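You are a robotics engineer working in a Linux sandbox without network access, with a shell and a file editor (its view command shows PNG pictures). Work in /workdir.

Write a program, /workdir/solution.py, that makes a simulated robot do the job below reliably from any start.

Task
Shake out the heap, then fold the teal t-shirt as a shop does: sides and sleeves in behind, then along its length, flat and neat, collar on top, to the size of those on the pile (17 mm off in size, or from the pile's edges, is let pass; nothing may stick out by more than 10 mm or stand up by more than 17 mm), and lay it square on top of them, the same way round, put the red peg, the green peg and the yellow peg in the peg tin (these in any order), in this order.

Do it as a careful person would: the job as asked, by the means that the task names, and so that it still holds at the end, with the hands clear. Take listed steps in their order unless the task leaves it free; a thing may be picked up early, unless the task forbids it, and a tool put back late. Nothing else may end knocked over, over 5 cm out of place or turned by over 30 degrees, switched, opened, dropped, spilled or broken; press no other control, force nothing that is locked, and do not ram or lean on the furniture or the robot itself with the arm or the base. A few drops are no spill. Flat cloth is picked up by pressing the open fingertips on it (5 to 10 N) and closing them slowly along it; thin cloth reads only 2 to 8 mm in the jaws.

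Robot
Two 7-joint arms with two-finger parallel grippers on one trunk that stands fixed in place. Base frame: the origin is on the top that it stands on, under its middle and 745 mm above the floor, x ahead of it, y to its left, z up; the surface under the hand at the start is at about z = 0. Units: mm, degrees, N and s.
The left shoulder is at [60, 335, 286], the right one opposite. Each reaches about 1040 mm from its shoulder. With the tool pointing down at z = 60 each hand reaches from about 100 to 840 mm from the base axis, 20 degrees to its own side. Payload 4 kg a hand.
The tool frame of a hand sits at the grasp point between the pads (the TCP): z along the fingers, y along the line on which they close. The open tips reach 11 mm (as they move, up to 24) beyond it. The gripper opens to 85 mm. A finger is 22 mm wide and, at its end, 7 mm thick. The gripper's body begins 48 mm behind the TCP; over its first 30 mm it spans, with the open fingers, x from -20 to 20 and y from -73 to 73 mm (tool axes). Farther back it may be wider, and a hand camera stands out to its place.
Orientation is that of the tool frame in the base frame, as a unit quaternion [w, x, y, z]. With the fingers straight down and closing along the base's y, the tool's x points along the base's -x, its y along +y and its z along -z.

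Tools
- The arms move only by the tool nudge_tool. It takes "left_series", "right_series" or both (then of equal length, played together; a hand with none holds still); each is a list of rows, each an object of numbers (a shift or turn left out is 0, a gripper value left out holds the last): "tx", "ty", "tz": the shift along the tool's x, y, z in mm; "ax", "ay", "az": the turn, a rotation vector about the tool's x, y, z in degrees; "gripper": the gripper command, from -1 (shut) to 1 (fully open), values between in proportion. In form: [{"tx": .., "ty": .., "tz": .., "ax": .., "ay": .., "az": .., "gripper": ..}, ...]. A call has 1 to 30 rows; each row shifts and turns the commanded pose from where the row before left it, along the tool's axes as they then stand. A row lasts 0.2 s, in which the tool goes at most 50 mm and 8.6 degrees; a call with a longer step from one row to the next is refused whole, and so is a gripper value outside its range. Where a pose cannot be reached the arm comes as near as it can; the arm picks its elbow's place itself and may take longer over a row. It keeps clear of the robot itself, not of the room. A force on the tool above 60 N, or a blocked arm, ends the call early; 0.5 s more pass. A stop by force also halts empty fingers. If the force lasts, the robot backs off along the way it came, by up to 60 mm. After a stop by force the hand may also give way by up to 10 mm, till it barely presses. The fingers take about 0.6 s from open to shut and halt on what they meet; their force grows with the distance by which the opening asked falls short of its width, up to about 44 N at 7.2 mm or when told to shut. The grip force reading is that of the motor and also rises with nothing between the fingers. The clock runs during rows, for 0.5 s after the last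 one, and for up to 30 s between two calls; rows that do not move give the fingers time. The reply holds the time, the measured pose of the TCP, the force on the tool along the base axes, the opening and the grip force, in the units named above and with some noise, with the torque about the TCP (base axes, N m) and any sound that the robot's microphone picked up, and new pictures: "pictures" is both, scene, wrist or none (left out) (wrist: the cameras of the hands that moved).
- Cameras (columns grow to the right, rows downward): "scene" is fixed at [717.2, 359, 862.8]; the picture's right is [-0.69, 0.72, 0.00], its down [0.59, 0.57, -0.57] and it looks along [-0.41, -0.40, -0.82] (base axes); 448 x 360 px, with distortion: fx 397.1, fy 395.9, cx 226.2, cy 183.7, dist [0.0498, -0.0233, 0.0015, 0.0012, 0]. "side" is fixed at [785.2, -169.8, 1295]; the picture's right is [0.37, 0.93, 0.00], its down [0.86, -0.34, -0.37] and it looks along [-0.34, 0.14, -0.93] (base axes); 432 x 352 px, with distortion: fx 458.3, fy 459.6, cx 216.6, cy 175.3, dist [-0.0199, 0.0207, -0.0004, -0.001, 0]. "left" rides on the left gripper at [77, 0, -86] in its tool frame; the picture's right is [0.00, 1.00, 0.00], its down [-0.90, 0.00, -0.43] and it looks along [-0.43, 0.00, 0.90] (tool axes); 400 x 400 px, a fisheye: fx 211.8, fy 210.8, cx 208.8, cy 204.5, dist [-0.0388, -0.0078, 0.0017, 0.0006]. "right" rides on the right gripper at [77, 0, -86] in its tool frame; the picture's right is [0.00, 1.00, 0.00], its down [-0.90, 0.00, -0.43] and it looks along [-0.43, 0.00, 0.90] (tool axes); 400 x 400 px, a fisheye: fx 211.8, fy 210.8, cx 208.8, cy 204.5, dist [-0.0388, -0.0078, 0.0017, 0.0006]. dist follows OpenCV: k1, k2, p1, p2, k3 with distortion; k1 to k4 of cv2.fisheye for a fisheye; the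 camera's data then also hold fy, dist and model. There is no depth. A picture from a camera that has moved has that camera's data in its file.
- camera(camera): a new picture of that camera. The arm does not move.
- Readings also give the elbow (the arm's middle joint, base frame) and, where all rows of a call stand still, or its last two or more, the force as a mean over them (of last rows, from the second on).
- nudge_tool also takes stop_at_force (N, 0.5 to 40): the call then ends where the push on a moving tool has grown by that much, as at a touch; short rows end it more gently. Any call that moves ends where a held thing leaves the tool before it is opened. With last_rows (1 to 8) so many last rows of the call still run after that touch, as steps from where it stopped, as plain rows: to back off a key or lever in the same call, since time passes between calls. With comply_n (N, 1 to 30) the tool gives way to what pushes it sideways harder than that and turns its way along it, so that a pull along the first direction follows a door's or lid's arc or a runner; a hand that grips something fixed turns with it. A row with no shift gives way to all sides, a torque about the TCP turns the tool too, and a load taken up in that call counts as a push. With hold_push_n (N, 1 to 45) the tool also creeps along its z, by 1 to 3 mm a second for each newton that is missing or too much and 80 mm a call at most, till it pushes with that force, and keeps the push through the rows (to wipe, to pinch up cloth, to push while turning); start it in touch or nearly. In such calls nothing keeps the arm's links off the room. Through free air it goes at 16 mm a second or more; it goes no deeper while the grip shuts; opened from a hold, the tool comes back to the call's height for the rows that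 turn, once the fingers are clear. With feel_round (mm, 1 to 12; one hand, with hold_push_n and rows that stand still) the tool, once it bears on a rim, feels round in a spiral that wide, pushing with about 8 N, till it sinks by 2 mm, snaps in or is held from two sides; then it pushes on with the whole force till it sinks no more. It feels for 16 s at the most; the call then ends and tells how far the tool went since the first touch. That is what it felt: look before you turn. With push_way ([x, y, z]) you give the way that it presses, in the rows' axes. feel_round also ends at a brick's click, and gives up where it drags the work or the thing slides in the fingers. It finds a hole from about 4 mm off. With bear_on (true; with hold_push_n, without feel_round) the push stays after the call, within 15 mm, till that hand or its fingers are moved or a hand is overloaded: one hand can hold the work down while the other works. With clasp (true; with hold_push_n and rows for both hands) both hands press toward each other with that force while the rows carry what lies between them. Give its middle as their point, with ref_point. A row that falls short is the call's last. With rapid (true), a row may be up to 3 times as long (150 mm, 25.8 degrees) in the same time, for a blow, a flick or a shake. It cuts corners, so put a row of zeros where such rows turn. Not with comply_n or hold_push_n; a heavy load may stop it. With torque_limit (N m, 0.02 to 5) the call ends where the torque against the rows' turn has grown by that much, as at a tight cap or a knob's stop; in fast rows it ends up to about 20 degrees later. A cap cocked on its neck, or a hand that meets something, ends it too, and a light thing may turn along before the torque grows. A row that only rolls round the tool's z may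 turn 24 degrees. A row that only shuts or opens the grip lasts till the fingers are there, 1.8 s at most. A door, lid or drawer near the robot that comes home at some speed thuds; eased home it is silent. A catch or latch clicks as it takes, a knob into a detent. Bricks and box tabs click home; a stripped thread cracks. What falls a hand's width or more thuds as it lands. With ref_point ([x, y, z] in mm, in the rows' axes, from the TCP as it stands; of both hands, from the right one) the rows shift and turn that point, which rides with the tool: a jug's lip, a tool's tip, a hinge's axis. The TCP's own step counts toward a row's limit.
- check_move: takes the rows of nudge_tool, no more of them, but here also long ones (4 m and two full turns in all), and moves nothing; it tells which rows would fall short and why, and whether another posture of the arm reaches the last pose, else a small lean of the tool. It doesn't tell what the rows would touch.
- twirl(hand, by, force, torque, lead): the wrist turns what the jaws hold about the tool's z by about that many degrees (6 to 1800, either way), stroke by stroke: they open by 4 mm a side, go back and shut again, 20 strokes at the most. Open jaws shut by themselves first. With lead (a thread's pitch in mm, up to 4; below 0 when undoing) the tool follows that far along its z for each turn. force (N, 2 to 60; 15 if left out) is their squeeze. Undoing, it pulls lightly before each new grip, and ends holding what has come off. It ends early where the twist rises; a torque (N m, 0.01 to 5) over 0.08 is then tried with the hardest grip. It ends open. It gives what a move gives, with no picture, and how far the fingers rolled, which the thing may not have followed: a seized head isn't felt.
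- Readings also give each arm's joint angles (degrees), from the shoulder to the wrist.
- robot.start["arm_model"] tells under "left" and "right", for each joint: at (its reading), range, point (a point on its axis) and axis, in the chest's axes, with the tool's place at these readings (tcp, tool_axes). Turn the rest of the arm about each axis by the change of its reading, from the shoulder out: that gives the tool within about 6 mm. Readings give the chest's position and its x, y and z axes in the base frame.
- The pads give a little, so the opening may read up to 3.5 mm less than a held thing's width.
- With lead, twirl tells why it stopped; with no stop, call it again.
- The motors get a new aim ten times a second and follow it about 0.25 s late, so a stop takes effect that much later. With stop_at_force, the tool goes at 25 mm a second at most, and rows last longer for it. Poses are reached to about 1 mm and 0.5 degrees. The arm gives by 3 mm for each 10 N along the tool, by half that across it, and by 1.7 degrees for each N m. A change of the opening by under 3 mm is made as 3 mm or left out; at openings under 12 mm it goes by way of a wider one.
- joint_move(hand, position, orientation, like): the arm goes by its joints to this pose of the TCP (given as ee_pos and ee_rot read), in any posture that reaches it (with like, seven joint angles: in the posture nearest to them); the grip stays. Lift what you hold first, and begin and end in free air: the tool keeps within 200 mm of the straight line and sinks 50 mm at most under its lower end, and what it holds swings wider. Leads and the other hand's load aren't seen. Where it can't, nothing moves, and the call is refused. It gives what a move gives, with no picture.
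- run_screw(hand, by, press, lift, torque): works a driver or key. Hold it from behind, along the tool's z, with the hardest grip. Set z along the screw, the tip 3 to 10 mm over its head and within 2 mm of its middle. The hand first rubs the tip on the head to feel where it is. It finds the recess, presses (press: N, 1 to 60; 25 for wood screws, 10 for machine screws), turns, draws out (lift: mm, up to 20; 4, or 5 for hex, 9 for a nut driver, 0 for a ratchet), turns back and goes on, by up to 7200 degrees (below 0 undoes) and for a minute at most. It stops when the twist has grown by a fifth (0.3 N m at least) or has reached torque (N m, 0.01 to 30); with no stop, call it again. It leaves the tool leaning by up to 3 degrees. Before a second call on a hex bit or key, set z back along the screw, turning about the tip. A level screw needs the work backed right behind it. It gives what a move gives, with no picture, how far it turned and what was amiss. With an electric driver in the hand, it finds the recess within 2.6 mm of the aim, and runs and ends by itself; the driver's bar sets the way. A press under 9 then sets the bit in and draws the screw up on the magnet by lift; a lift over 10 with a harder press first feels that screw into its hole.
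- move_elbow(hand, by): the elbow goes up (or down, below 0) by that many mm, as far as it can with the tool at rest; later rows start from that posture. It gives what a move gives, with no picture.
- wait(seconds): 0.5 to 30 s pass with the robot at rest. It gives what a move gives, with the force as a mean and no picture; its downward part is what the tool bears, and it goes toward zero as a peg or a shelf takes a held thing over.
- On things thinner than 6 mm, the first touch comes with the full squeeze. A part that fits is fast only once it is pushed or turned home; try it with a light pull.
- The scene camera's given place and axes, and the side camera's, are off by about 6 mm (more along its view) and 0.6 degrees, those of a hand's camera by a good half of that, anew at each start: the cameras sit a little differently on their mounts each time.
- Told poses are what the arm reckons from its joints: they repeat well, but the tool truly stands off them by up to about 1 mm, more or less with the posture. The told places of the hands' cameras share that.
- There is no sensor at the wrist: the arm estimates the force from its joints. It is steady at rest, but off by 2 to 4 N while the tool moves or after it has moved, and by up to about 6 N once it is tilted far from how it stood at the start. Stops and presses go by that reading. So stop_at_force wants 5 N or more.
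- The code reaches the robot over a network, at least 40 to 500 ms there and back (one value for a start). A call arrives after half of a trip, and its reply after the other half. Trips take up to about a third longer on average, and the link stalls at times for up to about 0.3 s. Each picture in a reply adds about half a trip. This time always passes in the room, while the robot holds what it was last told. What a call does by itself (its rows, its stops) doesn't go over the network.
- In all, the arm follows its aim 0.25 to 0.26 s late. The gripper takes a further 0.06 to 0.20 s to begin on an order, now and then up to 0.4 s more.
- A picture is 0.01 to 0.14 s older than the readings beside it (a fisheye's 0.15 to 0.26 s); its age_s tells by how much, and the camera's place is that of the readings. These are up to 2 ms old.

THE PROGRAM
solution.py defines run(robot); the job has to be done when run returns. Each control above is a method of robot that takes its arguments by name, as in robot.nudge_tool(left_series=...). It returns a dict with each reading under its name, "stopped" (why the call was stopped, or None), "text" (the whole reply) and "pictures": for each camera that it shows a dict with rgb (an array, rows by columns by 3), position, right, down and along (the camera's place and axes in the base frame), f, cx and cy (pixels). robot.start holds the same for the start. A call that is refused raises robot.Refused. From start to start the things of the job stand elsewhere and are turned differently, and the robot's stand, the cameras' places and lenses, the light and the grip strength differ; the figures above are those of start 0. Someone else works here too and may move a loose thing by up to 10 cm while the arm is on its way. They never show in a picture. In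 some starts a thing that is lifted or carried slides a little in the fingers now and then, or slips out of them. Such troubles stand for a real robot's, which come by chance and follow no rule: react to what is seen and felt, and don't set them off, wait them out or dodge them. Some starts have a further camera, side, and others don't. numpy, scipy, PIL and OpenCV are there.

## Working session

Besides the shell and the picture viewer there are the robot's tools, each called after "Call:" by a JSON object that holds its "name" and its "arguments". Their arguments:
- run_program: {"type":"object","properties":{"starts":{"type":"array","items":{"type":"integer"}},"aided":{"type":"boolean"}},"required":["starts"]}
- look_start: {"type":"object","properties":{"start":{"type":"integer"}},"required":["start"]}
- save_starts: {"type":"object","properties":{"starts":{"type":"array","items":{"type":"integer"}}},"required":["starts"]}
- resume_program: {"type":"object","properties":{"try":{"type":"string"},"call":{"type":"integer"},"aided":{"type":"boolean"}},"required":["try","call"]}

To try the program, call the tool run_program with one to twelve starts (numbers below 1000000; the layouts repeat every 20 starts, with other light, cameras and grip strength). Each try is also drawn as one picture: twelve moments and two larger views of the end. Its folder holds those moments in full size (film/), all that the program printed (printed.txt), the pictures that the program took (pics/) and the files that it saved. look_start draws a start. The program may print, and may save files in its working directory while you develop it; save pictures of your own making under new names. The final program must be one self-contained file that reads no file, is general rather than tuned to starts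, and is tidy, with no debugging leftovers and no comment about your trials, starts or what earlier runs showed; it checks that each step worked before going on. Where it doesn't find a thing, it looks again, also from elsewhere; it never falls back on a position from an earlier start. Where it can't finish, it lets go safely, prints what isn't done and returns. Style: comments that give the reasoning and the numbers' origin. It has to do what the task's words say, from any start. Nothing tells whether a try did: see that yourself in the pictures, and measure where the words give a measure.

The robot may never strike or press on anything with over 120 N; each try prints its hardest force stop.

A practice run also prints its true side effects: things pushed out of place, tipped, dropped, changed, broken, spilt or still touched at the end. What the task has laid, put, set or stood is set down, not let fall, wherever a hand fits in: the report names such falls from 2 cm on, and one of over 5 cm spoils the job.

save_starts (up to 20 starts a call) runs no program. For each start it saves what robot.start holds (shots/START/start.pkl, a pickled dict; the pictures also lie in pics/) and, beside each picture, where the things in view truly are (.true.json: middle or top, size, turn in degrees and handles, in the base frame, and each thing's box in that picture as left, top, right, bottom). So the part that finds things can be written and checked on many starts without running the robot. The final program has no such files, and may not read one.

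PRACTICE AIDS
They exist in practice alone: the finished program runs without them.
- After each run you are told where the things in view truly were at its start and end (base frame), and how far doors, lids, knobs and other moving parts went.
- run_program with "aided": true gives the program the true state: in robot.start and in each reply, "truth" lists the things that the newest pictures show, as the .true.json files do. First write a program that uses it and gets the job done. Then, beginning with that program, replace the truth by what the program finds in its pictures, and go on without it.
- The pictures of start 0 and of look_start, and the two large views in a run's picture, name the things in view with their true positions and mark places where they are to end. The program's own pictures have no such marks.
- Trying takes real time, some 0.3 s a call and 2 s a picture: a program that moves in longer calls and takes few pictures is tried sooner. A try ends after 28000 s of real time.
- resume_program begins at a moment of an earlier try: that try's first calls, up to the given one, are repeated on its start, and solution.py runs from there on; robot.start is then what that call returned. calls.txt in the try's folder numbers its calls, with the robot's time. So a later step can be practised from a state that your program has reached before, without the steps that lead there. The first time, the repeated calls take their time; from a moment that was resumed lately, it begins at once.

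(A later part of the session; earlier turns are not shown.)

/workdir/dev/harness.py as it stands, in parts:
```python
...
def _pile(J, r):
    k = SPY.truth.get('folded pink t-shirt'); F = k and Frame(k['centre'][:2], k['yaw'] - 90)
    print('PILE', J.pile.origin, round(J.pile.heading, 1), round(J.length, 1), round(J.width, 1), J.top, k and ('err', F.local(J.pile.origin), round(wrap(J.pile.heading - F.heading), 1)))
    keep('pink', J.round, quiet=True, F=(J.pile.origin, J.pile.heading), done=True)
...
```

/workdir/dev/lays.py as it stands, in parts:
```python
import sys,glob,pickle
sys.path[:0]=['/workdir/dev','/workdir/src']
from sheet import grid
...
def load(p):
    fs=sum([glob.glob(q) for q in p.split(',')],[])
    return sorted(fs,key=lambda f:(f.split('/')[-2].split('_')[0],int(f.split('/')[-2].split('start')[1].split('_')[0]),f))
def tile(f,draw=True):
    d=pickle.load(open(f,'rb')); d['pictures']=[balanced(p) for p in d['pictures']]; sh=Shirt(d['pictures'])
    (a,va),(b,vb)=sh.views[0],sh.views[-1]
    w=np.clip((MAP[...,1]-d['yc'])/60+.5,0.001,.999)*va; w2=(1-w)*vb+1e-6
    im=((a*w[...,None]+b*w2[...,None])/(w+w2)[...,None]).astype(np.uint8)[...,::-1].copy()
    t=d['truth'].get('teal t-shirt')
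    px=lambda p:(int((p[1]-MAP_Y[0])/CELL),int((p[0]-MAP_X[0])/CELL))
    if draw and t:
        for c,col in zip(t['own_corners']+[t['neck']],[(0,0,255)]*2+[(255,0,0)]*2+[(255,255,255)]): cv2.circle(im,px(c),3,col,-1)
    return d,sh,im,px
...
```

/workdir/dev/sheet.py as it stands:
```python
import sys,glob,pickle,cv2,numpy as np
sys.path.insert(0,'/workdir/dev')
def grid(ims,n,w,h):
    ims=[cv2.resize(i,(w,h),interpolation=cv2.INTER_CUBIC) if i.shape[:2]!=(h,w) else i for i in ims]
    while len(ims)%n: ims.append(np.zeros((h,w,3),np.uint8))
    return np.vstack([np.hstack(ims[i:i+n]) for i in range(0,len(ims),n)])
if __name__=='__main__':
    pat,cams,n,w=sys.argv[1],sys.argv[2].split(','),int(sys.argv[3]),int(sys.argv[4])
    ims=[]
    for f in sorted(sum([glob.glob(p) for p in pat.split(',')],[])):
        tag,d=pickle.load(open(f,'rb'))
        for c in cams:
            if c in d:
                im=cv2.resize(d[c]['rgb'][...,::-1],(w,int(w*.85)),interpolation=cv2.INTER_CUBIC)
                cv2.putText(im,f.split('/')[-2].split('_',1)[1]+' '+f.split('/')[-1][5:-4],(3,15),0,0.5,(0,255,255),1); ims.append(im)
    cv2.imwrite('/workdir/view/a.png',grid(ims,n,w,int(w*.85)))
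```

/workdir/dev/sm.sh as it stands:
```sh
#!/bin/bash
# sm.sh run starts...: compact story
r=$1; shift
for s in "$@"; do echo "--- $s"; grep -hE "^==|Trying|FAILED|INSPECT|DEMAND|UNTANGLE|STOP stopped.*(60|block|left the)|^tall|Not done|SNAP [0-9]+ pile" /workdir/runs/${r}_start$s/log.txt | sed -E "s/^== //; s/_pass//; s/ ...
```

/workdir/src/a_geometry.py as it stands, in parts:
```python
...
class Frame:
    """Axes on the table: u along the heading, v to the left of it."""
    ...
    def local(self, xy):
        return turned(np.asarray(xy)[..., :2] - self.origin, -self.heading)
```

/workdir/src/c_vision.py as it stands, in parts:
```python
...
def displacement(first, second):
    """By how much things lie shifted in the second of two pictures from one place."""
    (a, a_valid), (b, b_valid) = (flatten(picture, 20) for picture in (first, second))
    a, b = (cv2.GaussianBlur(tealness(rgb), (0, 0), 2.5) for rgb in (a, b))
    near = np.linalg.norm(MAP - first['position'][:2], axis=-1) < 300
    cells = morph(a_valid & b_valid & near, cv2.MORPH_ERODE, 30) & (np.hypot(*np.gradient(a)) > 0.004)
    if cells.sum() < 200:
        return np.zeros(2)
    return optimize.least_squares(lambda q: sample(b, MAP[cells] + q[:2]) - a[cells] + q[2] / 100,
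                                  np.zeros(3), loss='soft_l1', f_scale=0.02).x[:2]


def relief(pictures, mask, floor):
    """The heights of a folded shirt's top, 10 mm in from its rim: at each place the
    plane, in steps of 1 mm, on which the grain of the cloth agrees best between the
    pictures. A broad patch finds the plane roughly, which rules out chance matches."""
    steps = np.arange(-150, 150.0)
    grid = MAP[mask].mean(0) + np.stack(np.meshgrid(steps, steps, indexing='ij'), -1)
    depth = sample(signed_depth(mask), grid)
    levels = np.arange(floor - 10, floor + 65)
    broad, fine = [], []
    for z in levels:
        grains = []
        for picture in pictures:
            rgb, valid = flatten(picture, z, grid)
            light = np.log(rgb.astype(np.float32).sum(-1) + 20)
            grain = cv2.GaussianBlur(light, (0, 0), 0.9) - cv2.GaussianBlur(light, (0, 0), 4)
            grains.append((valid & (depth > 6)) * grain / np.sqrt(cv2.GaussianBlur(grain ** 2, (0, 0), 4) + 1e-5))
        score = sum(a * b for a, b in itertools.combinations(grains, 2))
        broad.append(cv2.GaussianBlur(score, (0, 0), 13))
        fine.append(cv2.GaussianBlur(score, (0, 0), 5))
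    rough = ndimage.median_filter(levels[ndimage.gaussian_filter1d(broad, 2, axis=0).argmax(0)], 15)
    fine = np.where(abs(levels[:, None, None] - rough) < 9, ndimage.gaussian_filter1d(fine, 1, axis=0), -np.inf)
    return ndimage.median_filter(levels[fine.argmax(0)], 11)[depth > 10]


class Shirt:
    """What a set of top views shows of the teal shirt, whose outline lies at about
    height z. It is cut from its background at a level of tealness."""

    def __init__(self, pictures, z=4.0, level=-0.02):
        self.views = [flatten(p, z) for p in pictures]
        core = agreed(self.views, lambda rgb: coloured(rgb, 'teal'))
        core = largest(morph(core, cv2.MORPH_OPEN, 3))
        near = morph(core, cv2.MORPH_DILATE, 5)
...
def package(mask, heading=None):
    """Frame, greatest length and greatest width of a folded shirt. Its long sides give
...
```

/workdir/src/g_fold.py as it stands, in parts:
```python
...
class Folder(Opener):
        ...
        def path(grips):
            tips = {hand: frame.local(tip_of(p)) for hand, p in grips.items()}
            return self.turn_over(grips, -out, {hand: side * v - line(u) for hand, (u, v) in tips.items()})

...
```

```bash
cd /workdir; dev/sm.sh 012 60 67 69 70 72 76 77 78 62 63 64 66 | cut -c1-900; python3 dev/fin.py 012 60,67,69,70,72 open,foldside:-1,foldlength,pile:0,profile 370; cp view/a.png view/b.png;  python3 dev/fin.py 012 76,62,63,64 open,foldside:-1,foldlength,pile:0,profile 370
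```

```text
--- 60
tip;#19 hoist stopped in row 4 (left hand): the held thing left the tool; ;! a move stopped in row 4 (left hand): the held thing left the tool; the commanded pose is now the measured one;abandon;tip;hem;lay_across;hem;shoulder;hem;shoulder;fold_side;fold_side;DEMAND {size: 13.1};fold_length;DEMAND {size: 5.9};transfer;INSPECT {size: 19.2, edges: 21.4, sticks out: 3.8, stands up: 20.0};top88;
--- 67
tip;! the left hand got too little cloth;abandon;tip;hem;lay_across;hem;shoulder;hem;fold_side;fold_side;DEMAND {size: 0.1};fold_length;DEMAND {size: 11.2};transfer;INSPECT {size: 7.0, edges: 10.0, sticks out: 3.5, stands up: 15.0};top87;
--- 69
tip;#22 tip stopped in row 1 (right hand): the held thing left the tool;;! a move stopped in row 1 (right hand): the held thing left the tool; the commanded pose is now the measured one;abandon;tip;hem;fold_side;fold_side;DEMAND {size: 3.7};fold_length;DEMAND {size: 6.1};transfer;INSPECT {size: 18.0, edges: 26.2, sticks out: 3.9, stands up: 17.0};top87;
--- 70
tip;hem;lay_across;hem;! the right hand got too little cloth;abandon;hem;shoulder;fold_side;fold_side;DEMAND {size: 0.9};fold_length;DEMAND {size: 5.9};transfer;INSPECT {size: 20.3, edges: 18.0, sticks out: 7.9, stands up: 15.0};top85;
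--- 72
tip;#18 pinch stopped in row 8 (left hand): the held thing left the tool; ;! the left hand got too little cloth;abandon;tip;hem;lay_across;hem;shoulder;fold_side;fold_side;DEMAND {size: 0.7};fold_length;DEMAND {size: 6.1};transfer;INSPECT {size: 15.8, edges: 14.6, sticks out: 3.3, stands up: 18.0};top90;
--- 76
tip;hem;shoulder;hem;shoulder;fold_side;fold_side;DEMAND {size: -2.6};fold_length;DEMAND {size: 5.8};transfer;INSPECT {size: 15.0, edges: 22.0, sticks out: 2.6, stands up: 14.0};top85;
--- 77
tip;#25 tip stopped in row 1 (left hand): the held thing left the tool; ;! a move stopped in row 1 (left hand): the held thing left the tool; the commanded pose is now the measured one;abandon;tip;tip;tip;tip;tip;tip;tip;hem;lay_across;hem;fold_side;UNTANGLE;fold_side;DEMAND {size: 0.4};fold_length;DEMAND {size: 5.3};transfer;FAILED a move fell short;abandon;! a move fell short;tip;#172 hoist stopped in row 4 (right hand): the held thing left the tool;;! a move stopped in row 4 (right hand): the held thing left the tool; the commanded pose is now the measured one;abandon;tip;hem;tip;
--- 78

--- 62
tip;hem;fold_side;UNTANGLE;fold_side;DEMAND {size: 1.8};fold_length;DEMAND {size: 9.7};transfer;INSPECT {size: 8.8, edges: 12.6, sticks out: 4.7, stands up: 14.0};top85;
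--- 63
tip;hem;lay_across;hem;shoulder;fold_side;fold_side;DEMAND {size: 1.5};fold_length;DEMAND {size: 8.3};transfer;INSPECT {size: 18.7, edges: 25.8, sticks out: 6.5, stands up: 16.0};top87;
--- 64
tip;hem;shoulder;shoulder;fold_side;fold_side;DEMAND {size: -0.9};fold_length;DEMAND {size: 10.2};transfer;INSPECT {size: 19.9, edges: 26.9, sticks out: 3.9, stands up: 14.0};top85;
--- 66
tip;! the left hand got too little cloth;abandon;tip;hem;lay_across;hem;shoulder;hem;shoulder;fold_side;fold_side;DEMAND {size: 0.8};fold_length;DEMAND {size: 6.7};transfer;FAILED a move fell short;abandon;! a move fell short;tip;tip;! the right hand got too little cloth;abandon;tip;tip;tip;tip;tip;tip;tip;
```

View /workdir/view/b.png

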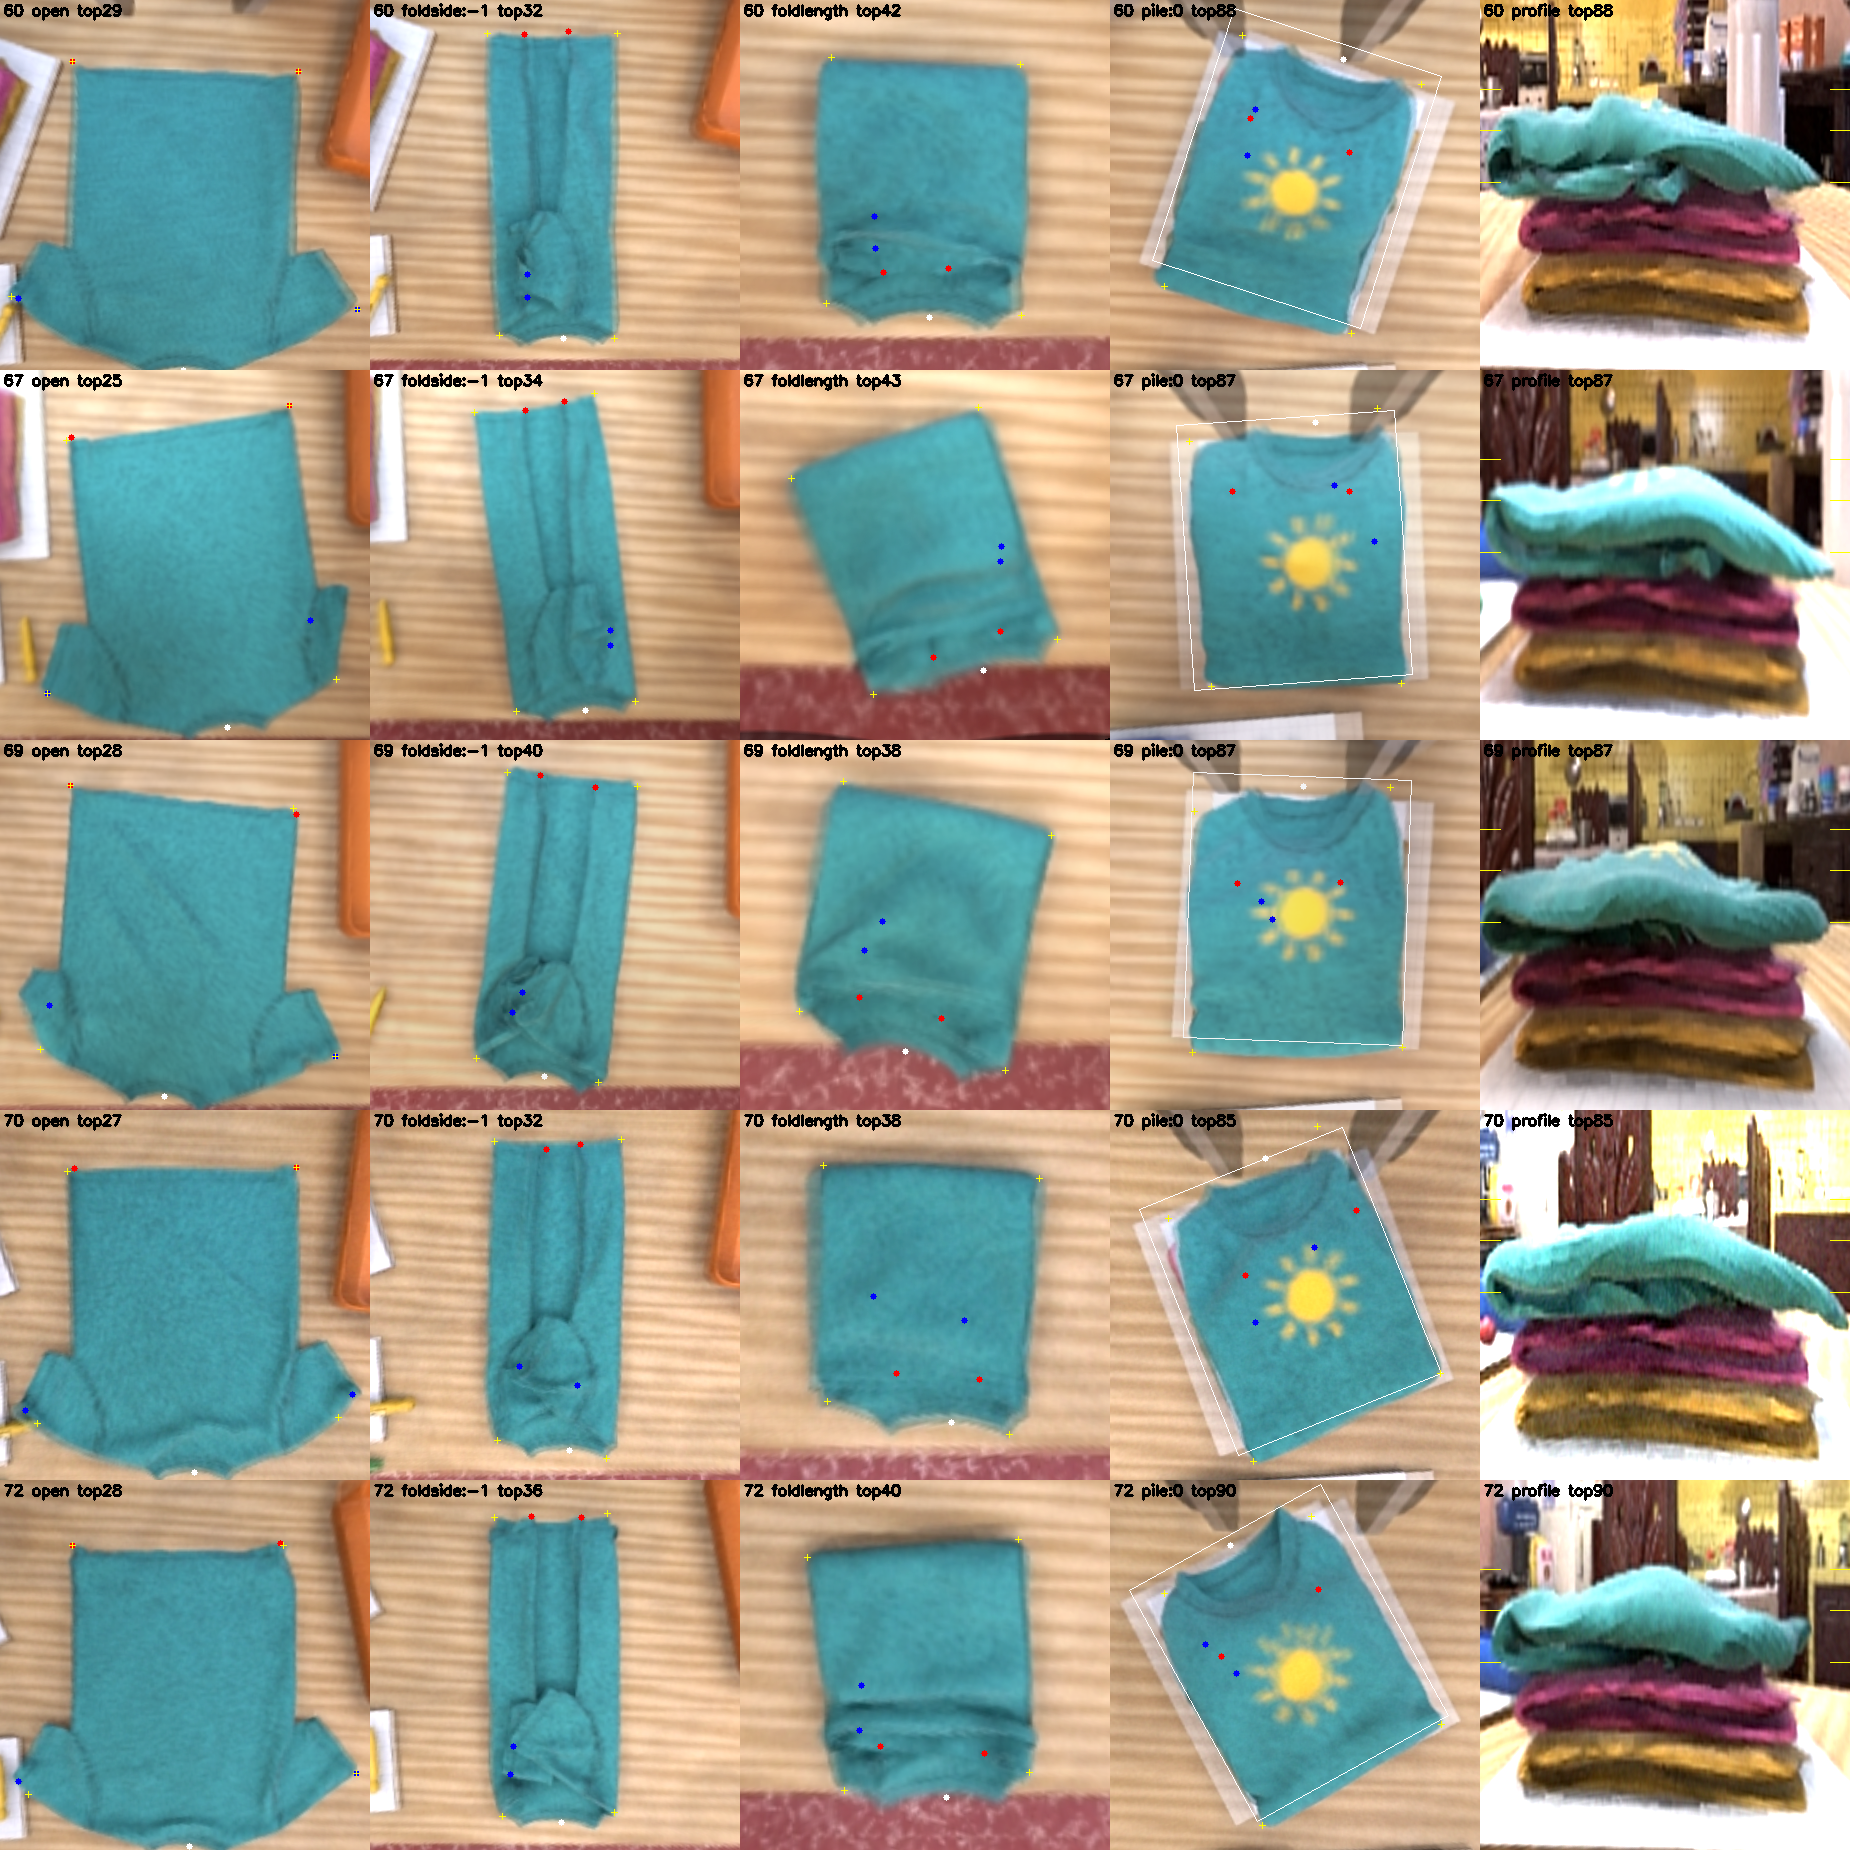

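View /workdir/view/a.png

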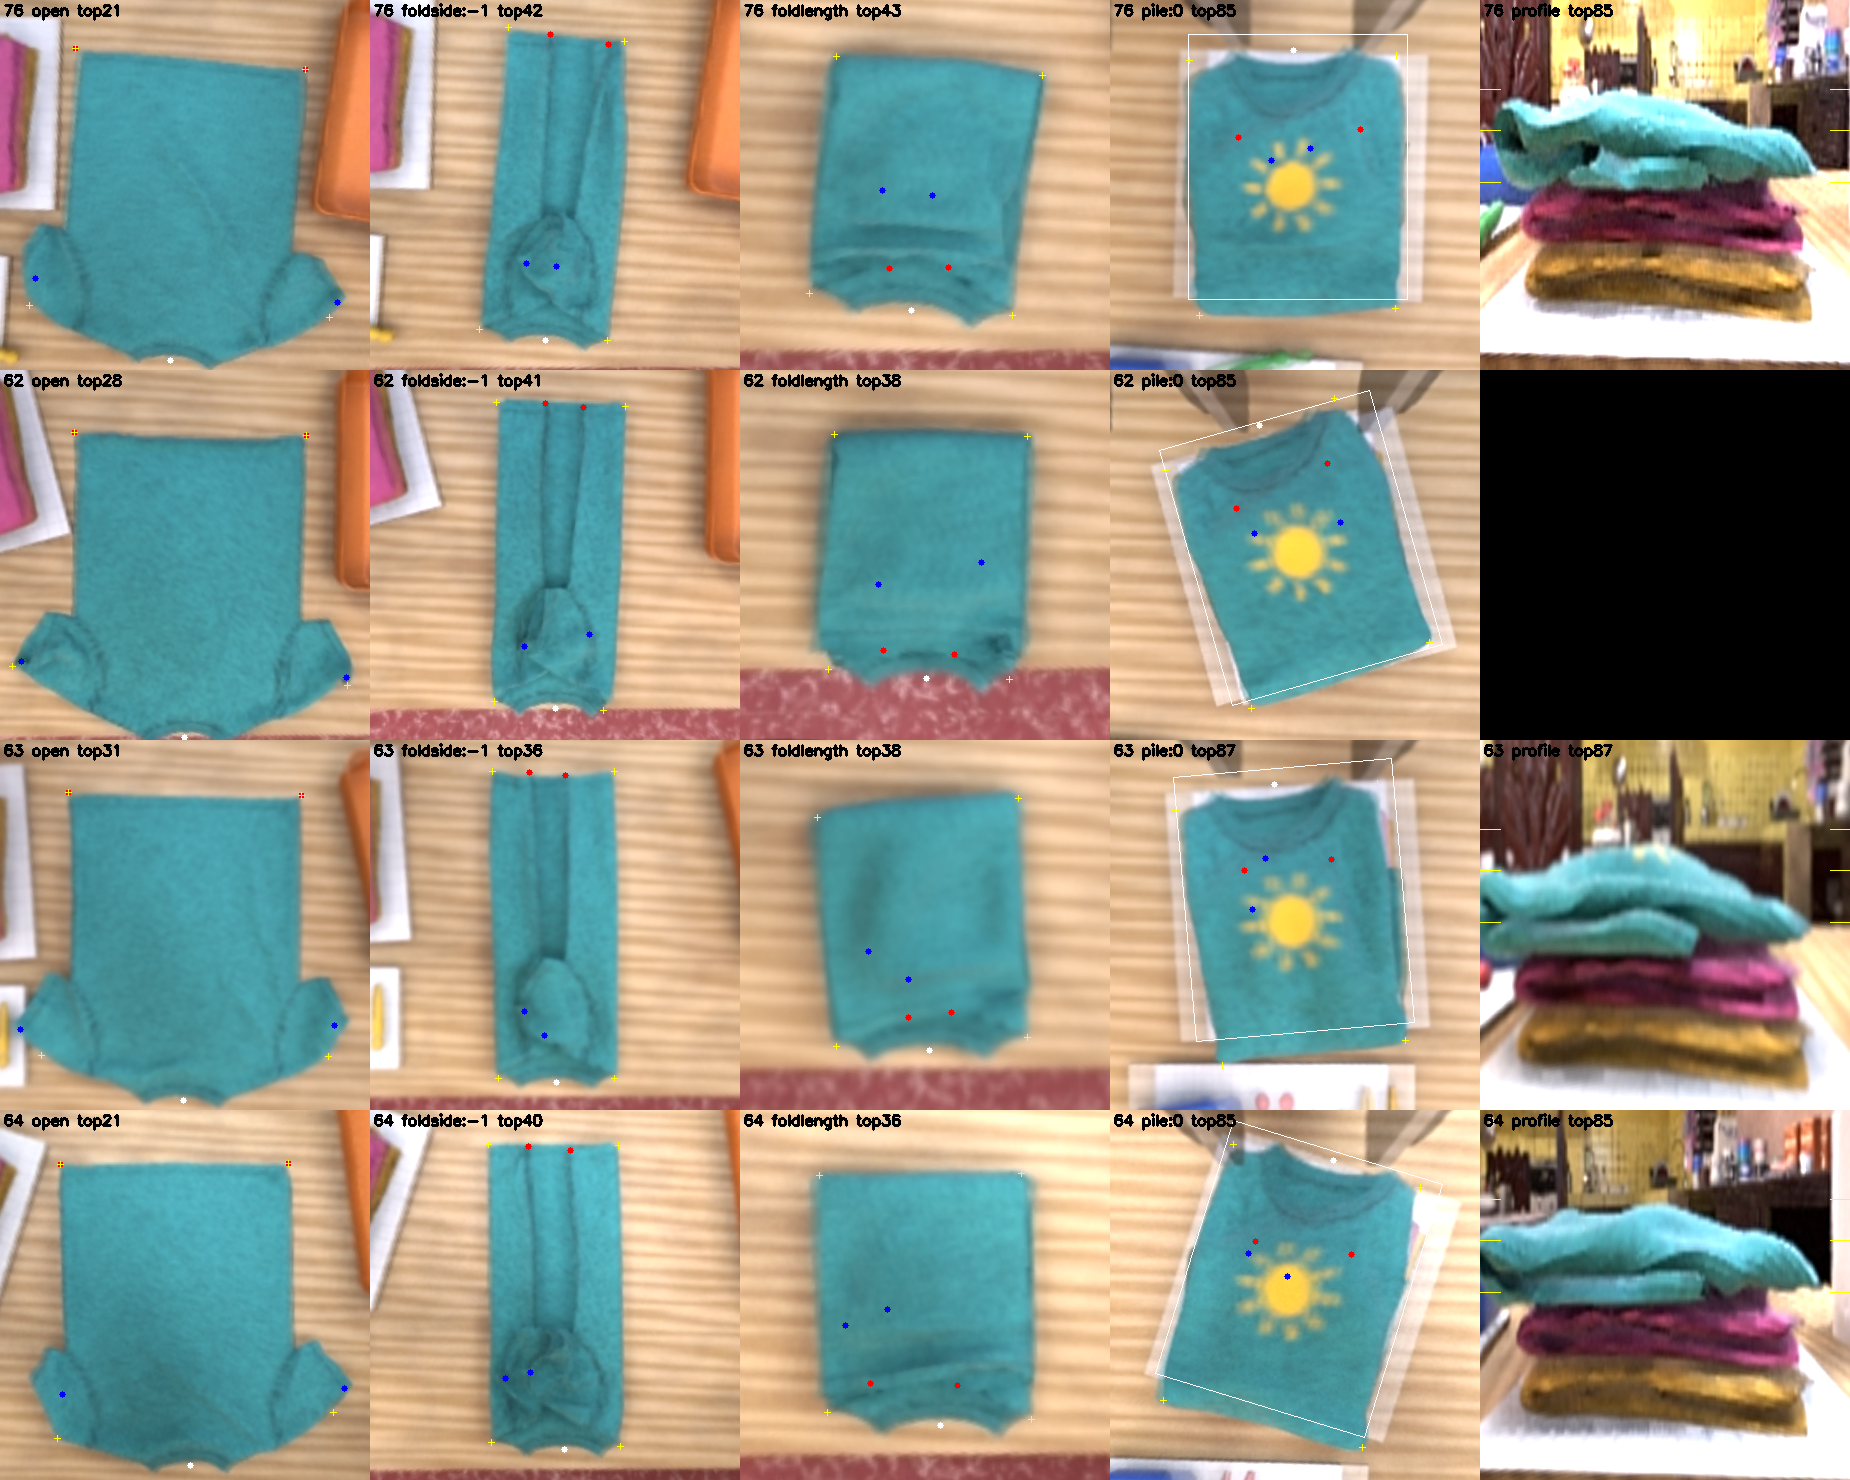

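```bash
cd /workdir && cat > dev/hmap.py <<'E'
"""hmap.py pattern: height maps of the shirt on the pile"""
import sys
sys.path[:0]=['/workdir/dev']
from lays import *
import inspect as _i
src=open('/workdir/src/c_vision.py').read(); a=src.index('def relief('); b=src.index('class Shirt')
exec(src[a:b].replace('def relief','def relief2').replace('return ndimage.median_filter(levels[fine.argmax(0)], 11)[depth > 10]','return ndimage.median_filter(levels[fine.argmax(0)], 11),depth>10,grid'))
ims=[]
for f in load(sys.argv[1]):
    d=pickle.load(open(f,'rb')); L,W,top=d['size']; sh=Shirt(d['pictures'],top+12,0.07); F=Frame(*d['F'])
    if sh.area<20000: continue
    H,m,g=relief2(d['pictures'],sh.mask,top); H=H-top+51; t=d['truth']['teal t-shirt']
    im=cv2.applyColorMap(np.clip((H-55)*255/35,0,255).astype(np.uint8),cv2.COLORMAP_JET); im[~m]=40
    for q,col in zip(t['own_corners'],[(255,255,255)]*2+[(0,0,0)]*2): cv2.circle(im,(int(q[1]-g[0,0,1]),int(q[0]-g[0,0,0])),4,col,-1)
    fr,l,w=package(sh.mask,F.heading); k=d['truth'].get('folded pink t-shirt'); K=Frame(k['centre'][:2],k['yaw']-90); c=K.local(np.array(t['corners']))
    u,v=K.local(sh.rim).T
    txt=f"{f.split('/')[-2].replace('_start',' ')} top{t['top_z']:.0f} max{np.percentile(H[m],99.5):.0f} med{np.median(H[m]):.0f}"
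    print(txt,f'size {l:.0f}x{w:.0f} turn {fr.heading-K.heading:.1f} u {u.min():.0f}..{u.max():.0f} v {v.min():.0f}..{v.max():.0f} true u {c[:,0].min():.0f}..{c[:,0].max():.0f} v {c[:,1].min():.0f}..{c[:,1].max():.0f}',t.get('size'))
    cv2.putText(im,txt,(3,15),0,0.5,(255,255,255),1); ims.append(im)
cv2.imwrite('/workdir/view/a.png',grid(ims,6,300,300))
E
python3 dev/hmap.py '/workdir/runs/01[02]*/snap*_pile.pkl'
```

```text
010 20 top87 max89 med79 size 216x187 turn -0.6 u -97..119 v -89..96 true u -85..110 v -88..94 None
010 20 top87 max86 med79 size 216x186 turn -0.6 u -97..119 v -89..96 true u -85..110 v -88..94 None
010 20 top86 max86 med78 size 219x190 turn -0.7 u -98..121 v -90..99 true u -84..119 v -86..100 None
010 27 top90 max89 med78 size 236x177 turn 1.0 u -106..130 v -94..81 true u -95..120 v -93..77 None
010 28 top86 max83 med71 size 213x177 turn 1.1 u -99..115 v -91..87 true u -96..110 v -91..86 None
010 30 top84 max85 med77 size 225x194 turn 0.3 u -101..123 v -101..92 true u -108..120 v -91..89 None
010 30 top84 max85 med78 size 224x194 turn 0.3 u -100..123 v -101..92 true u -108..120 v -91..89 None
010 31 top91 max91 med78 size 228x197 turn 1.1 u -110..118 v -97..99 true u -91..117 v -96..92 None
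010 33 top88 max90 med78 size 231x206 turn -1.4 u -103..129 v -96..108 true u -90..123 v -93..106 None
010 35 top91 max92 med77 size 220x197 turn 0.4 u -101..118 v -96..101 true u -81..116 v -98..99 None
010 35 top91 max91 med76 size 220x197 turn 0.5 u -101..119 v -96..101 true u -81..116 v -98..99 None
010 35 top87 max87 med75 size 215x209 turn 0.5 u -92..122 v -99..109 true u -87..119 v -84..107 None
010 37 top85 max88 med78 size 226x194 turn 3.1 u -104..122 v -102..93 true u -98..120 v -98..88 None
010 39 top89 max89 med78 size 220x187 turn 1.2 u -96..122 v -92..92 true u -93..117 v -89..91 None
010 39 top89 max90 med78 size 219x186 turn 1.4 u -96..122 v -92..92 true u -93..117 v -89..91 None
010 39 top87 max87 med78 size 217x189 turn 4.6 u -106..112 v -93..101 true u -98..111 v -96..105 None
012 60 top88 max92 med81 size 246x188 turn -1.4 u -106..137 v -96..91 true u -103..133 v -80..89 None
012 62 top85 max86 med78 size 234x183 turn 2.8 u -113..124 v -96..88 true u -116..122 v -94..84 None
012 63 top87 max88 med75 size 247x189 turn 4.1 u -107..138 v -94..95 true u -94..137 v -96..85 None
012 64 top85 max86 med77 size 247x190 turn 2.2 u -114..137 v -97..96 true u -106..135 v -88..95 None
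012 67 top87 max87 med77 size 232x189 turn -1.7 u -112..121 v -89..99 true u -118..121 v -84..84 None
012 69 top87 max89 med77 size 245x191 turn 1.9 u -117..129 v -96..96 true u -108..127 v -92..95 None
012 70 top85 max87 med76 size 247x193 turn -0.7 u -116..130 v -91..100 true u -124..124 v -85..94 None
012 72 top90 max90 med78 size 241x184 turn -0.4 u -115..125 v -96..87 true u -97..119 v -92..85 None
012 76 top85 max86 med77 size 240x196 turn 0.6 u -109..131 v -99..95 true u -97..128 v -94..85 None
```

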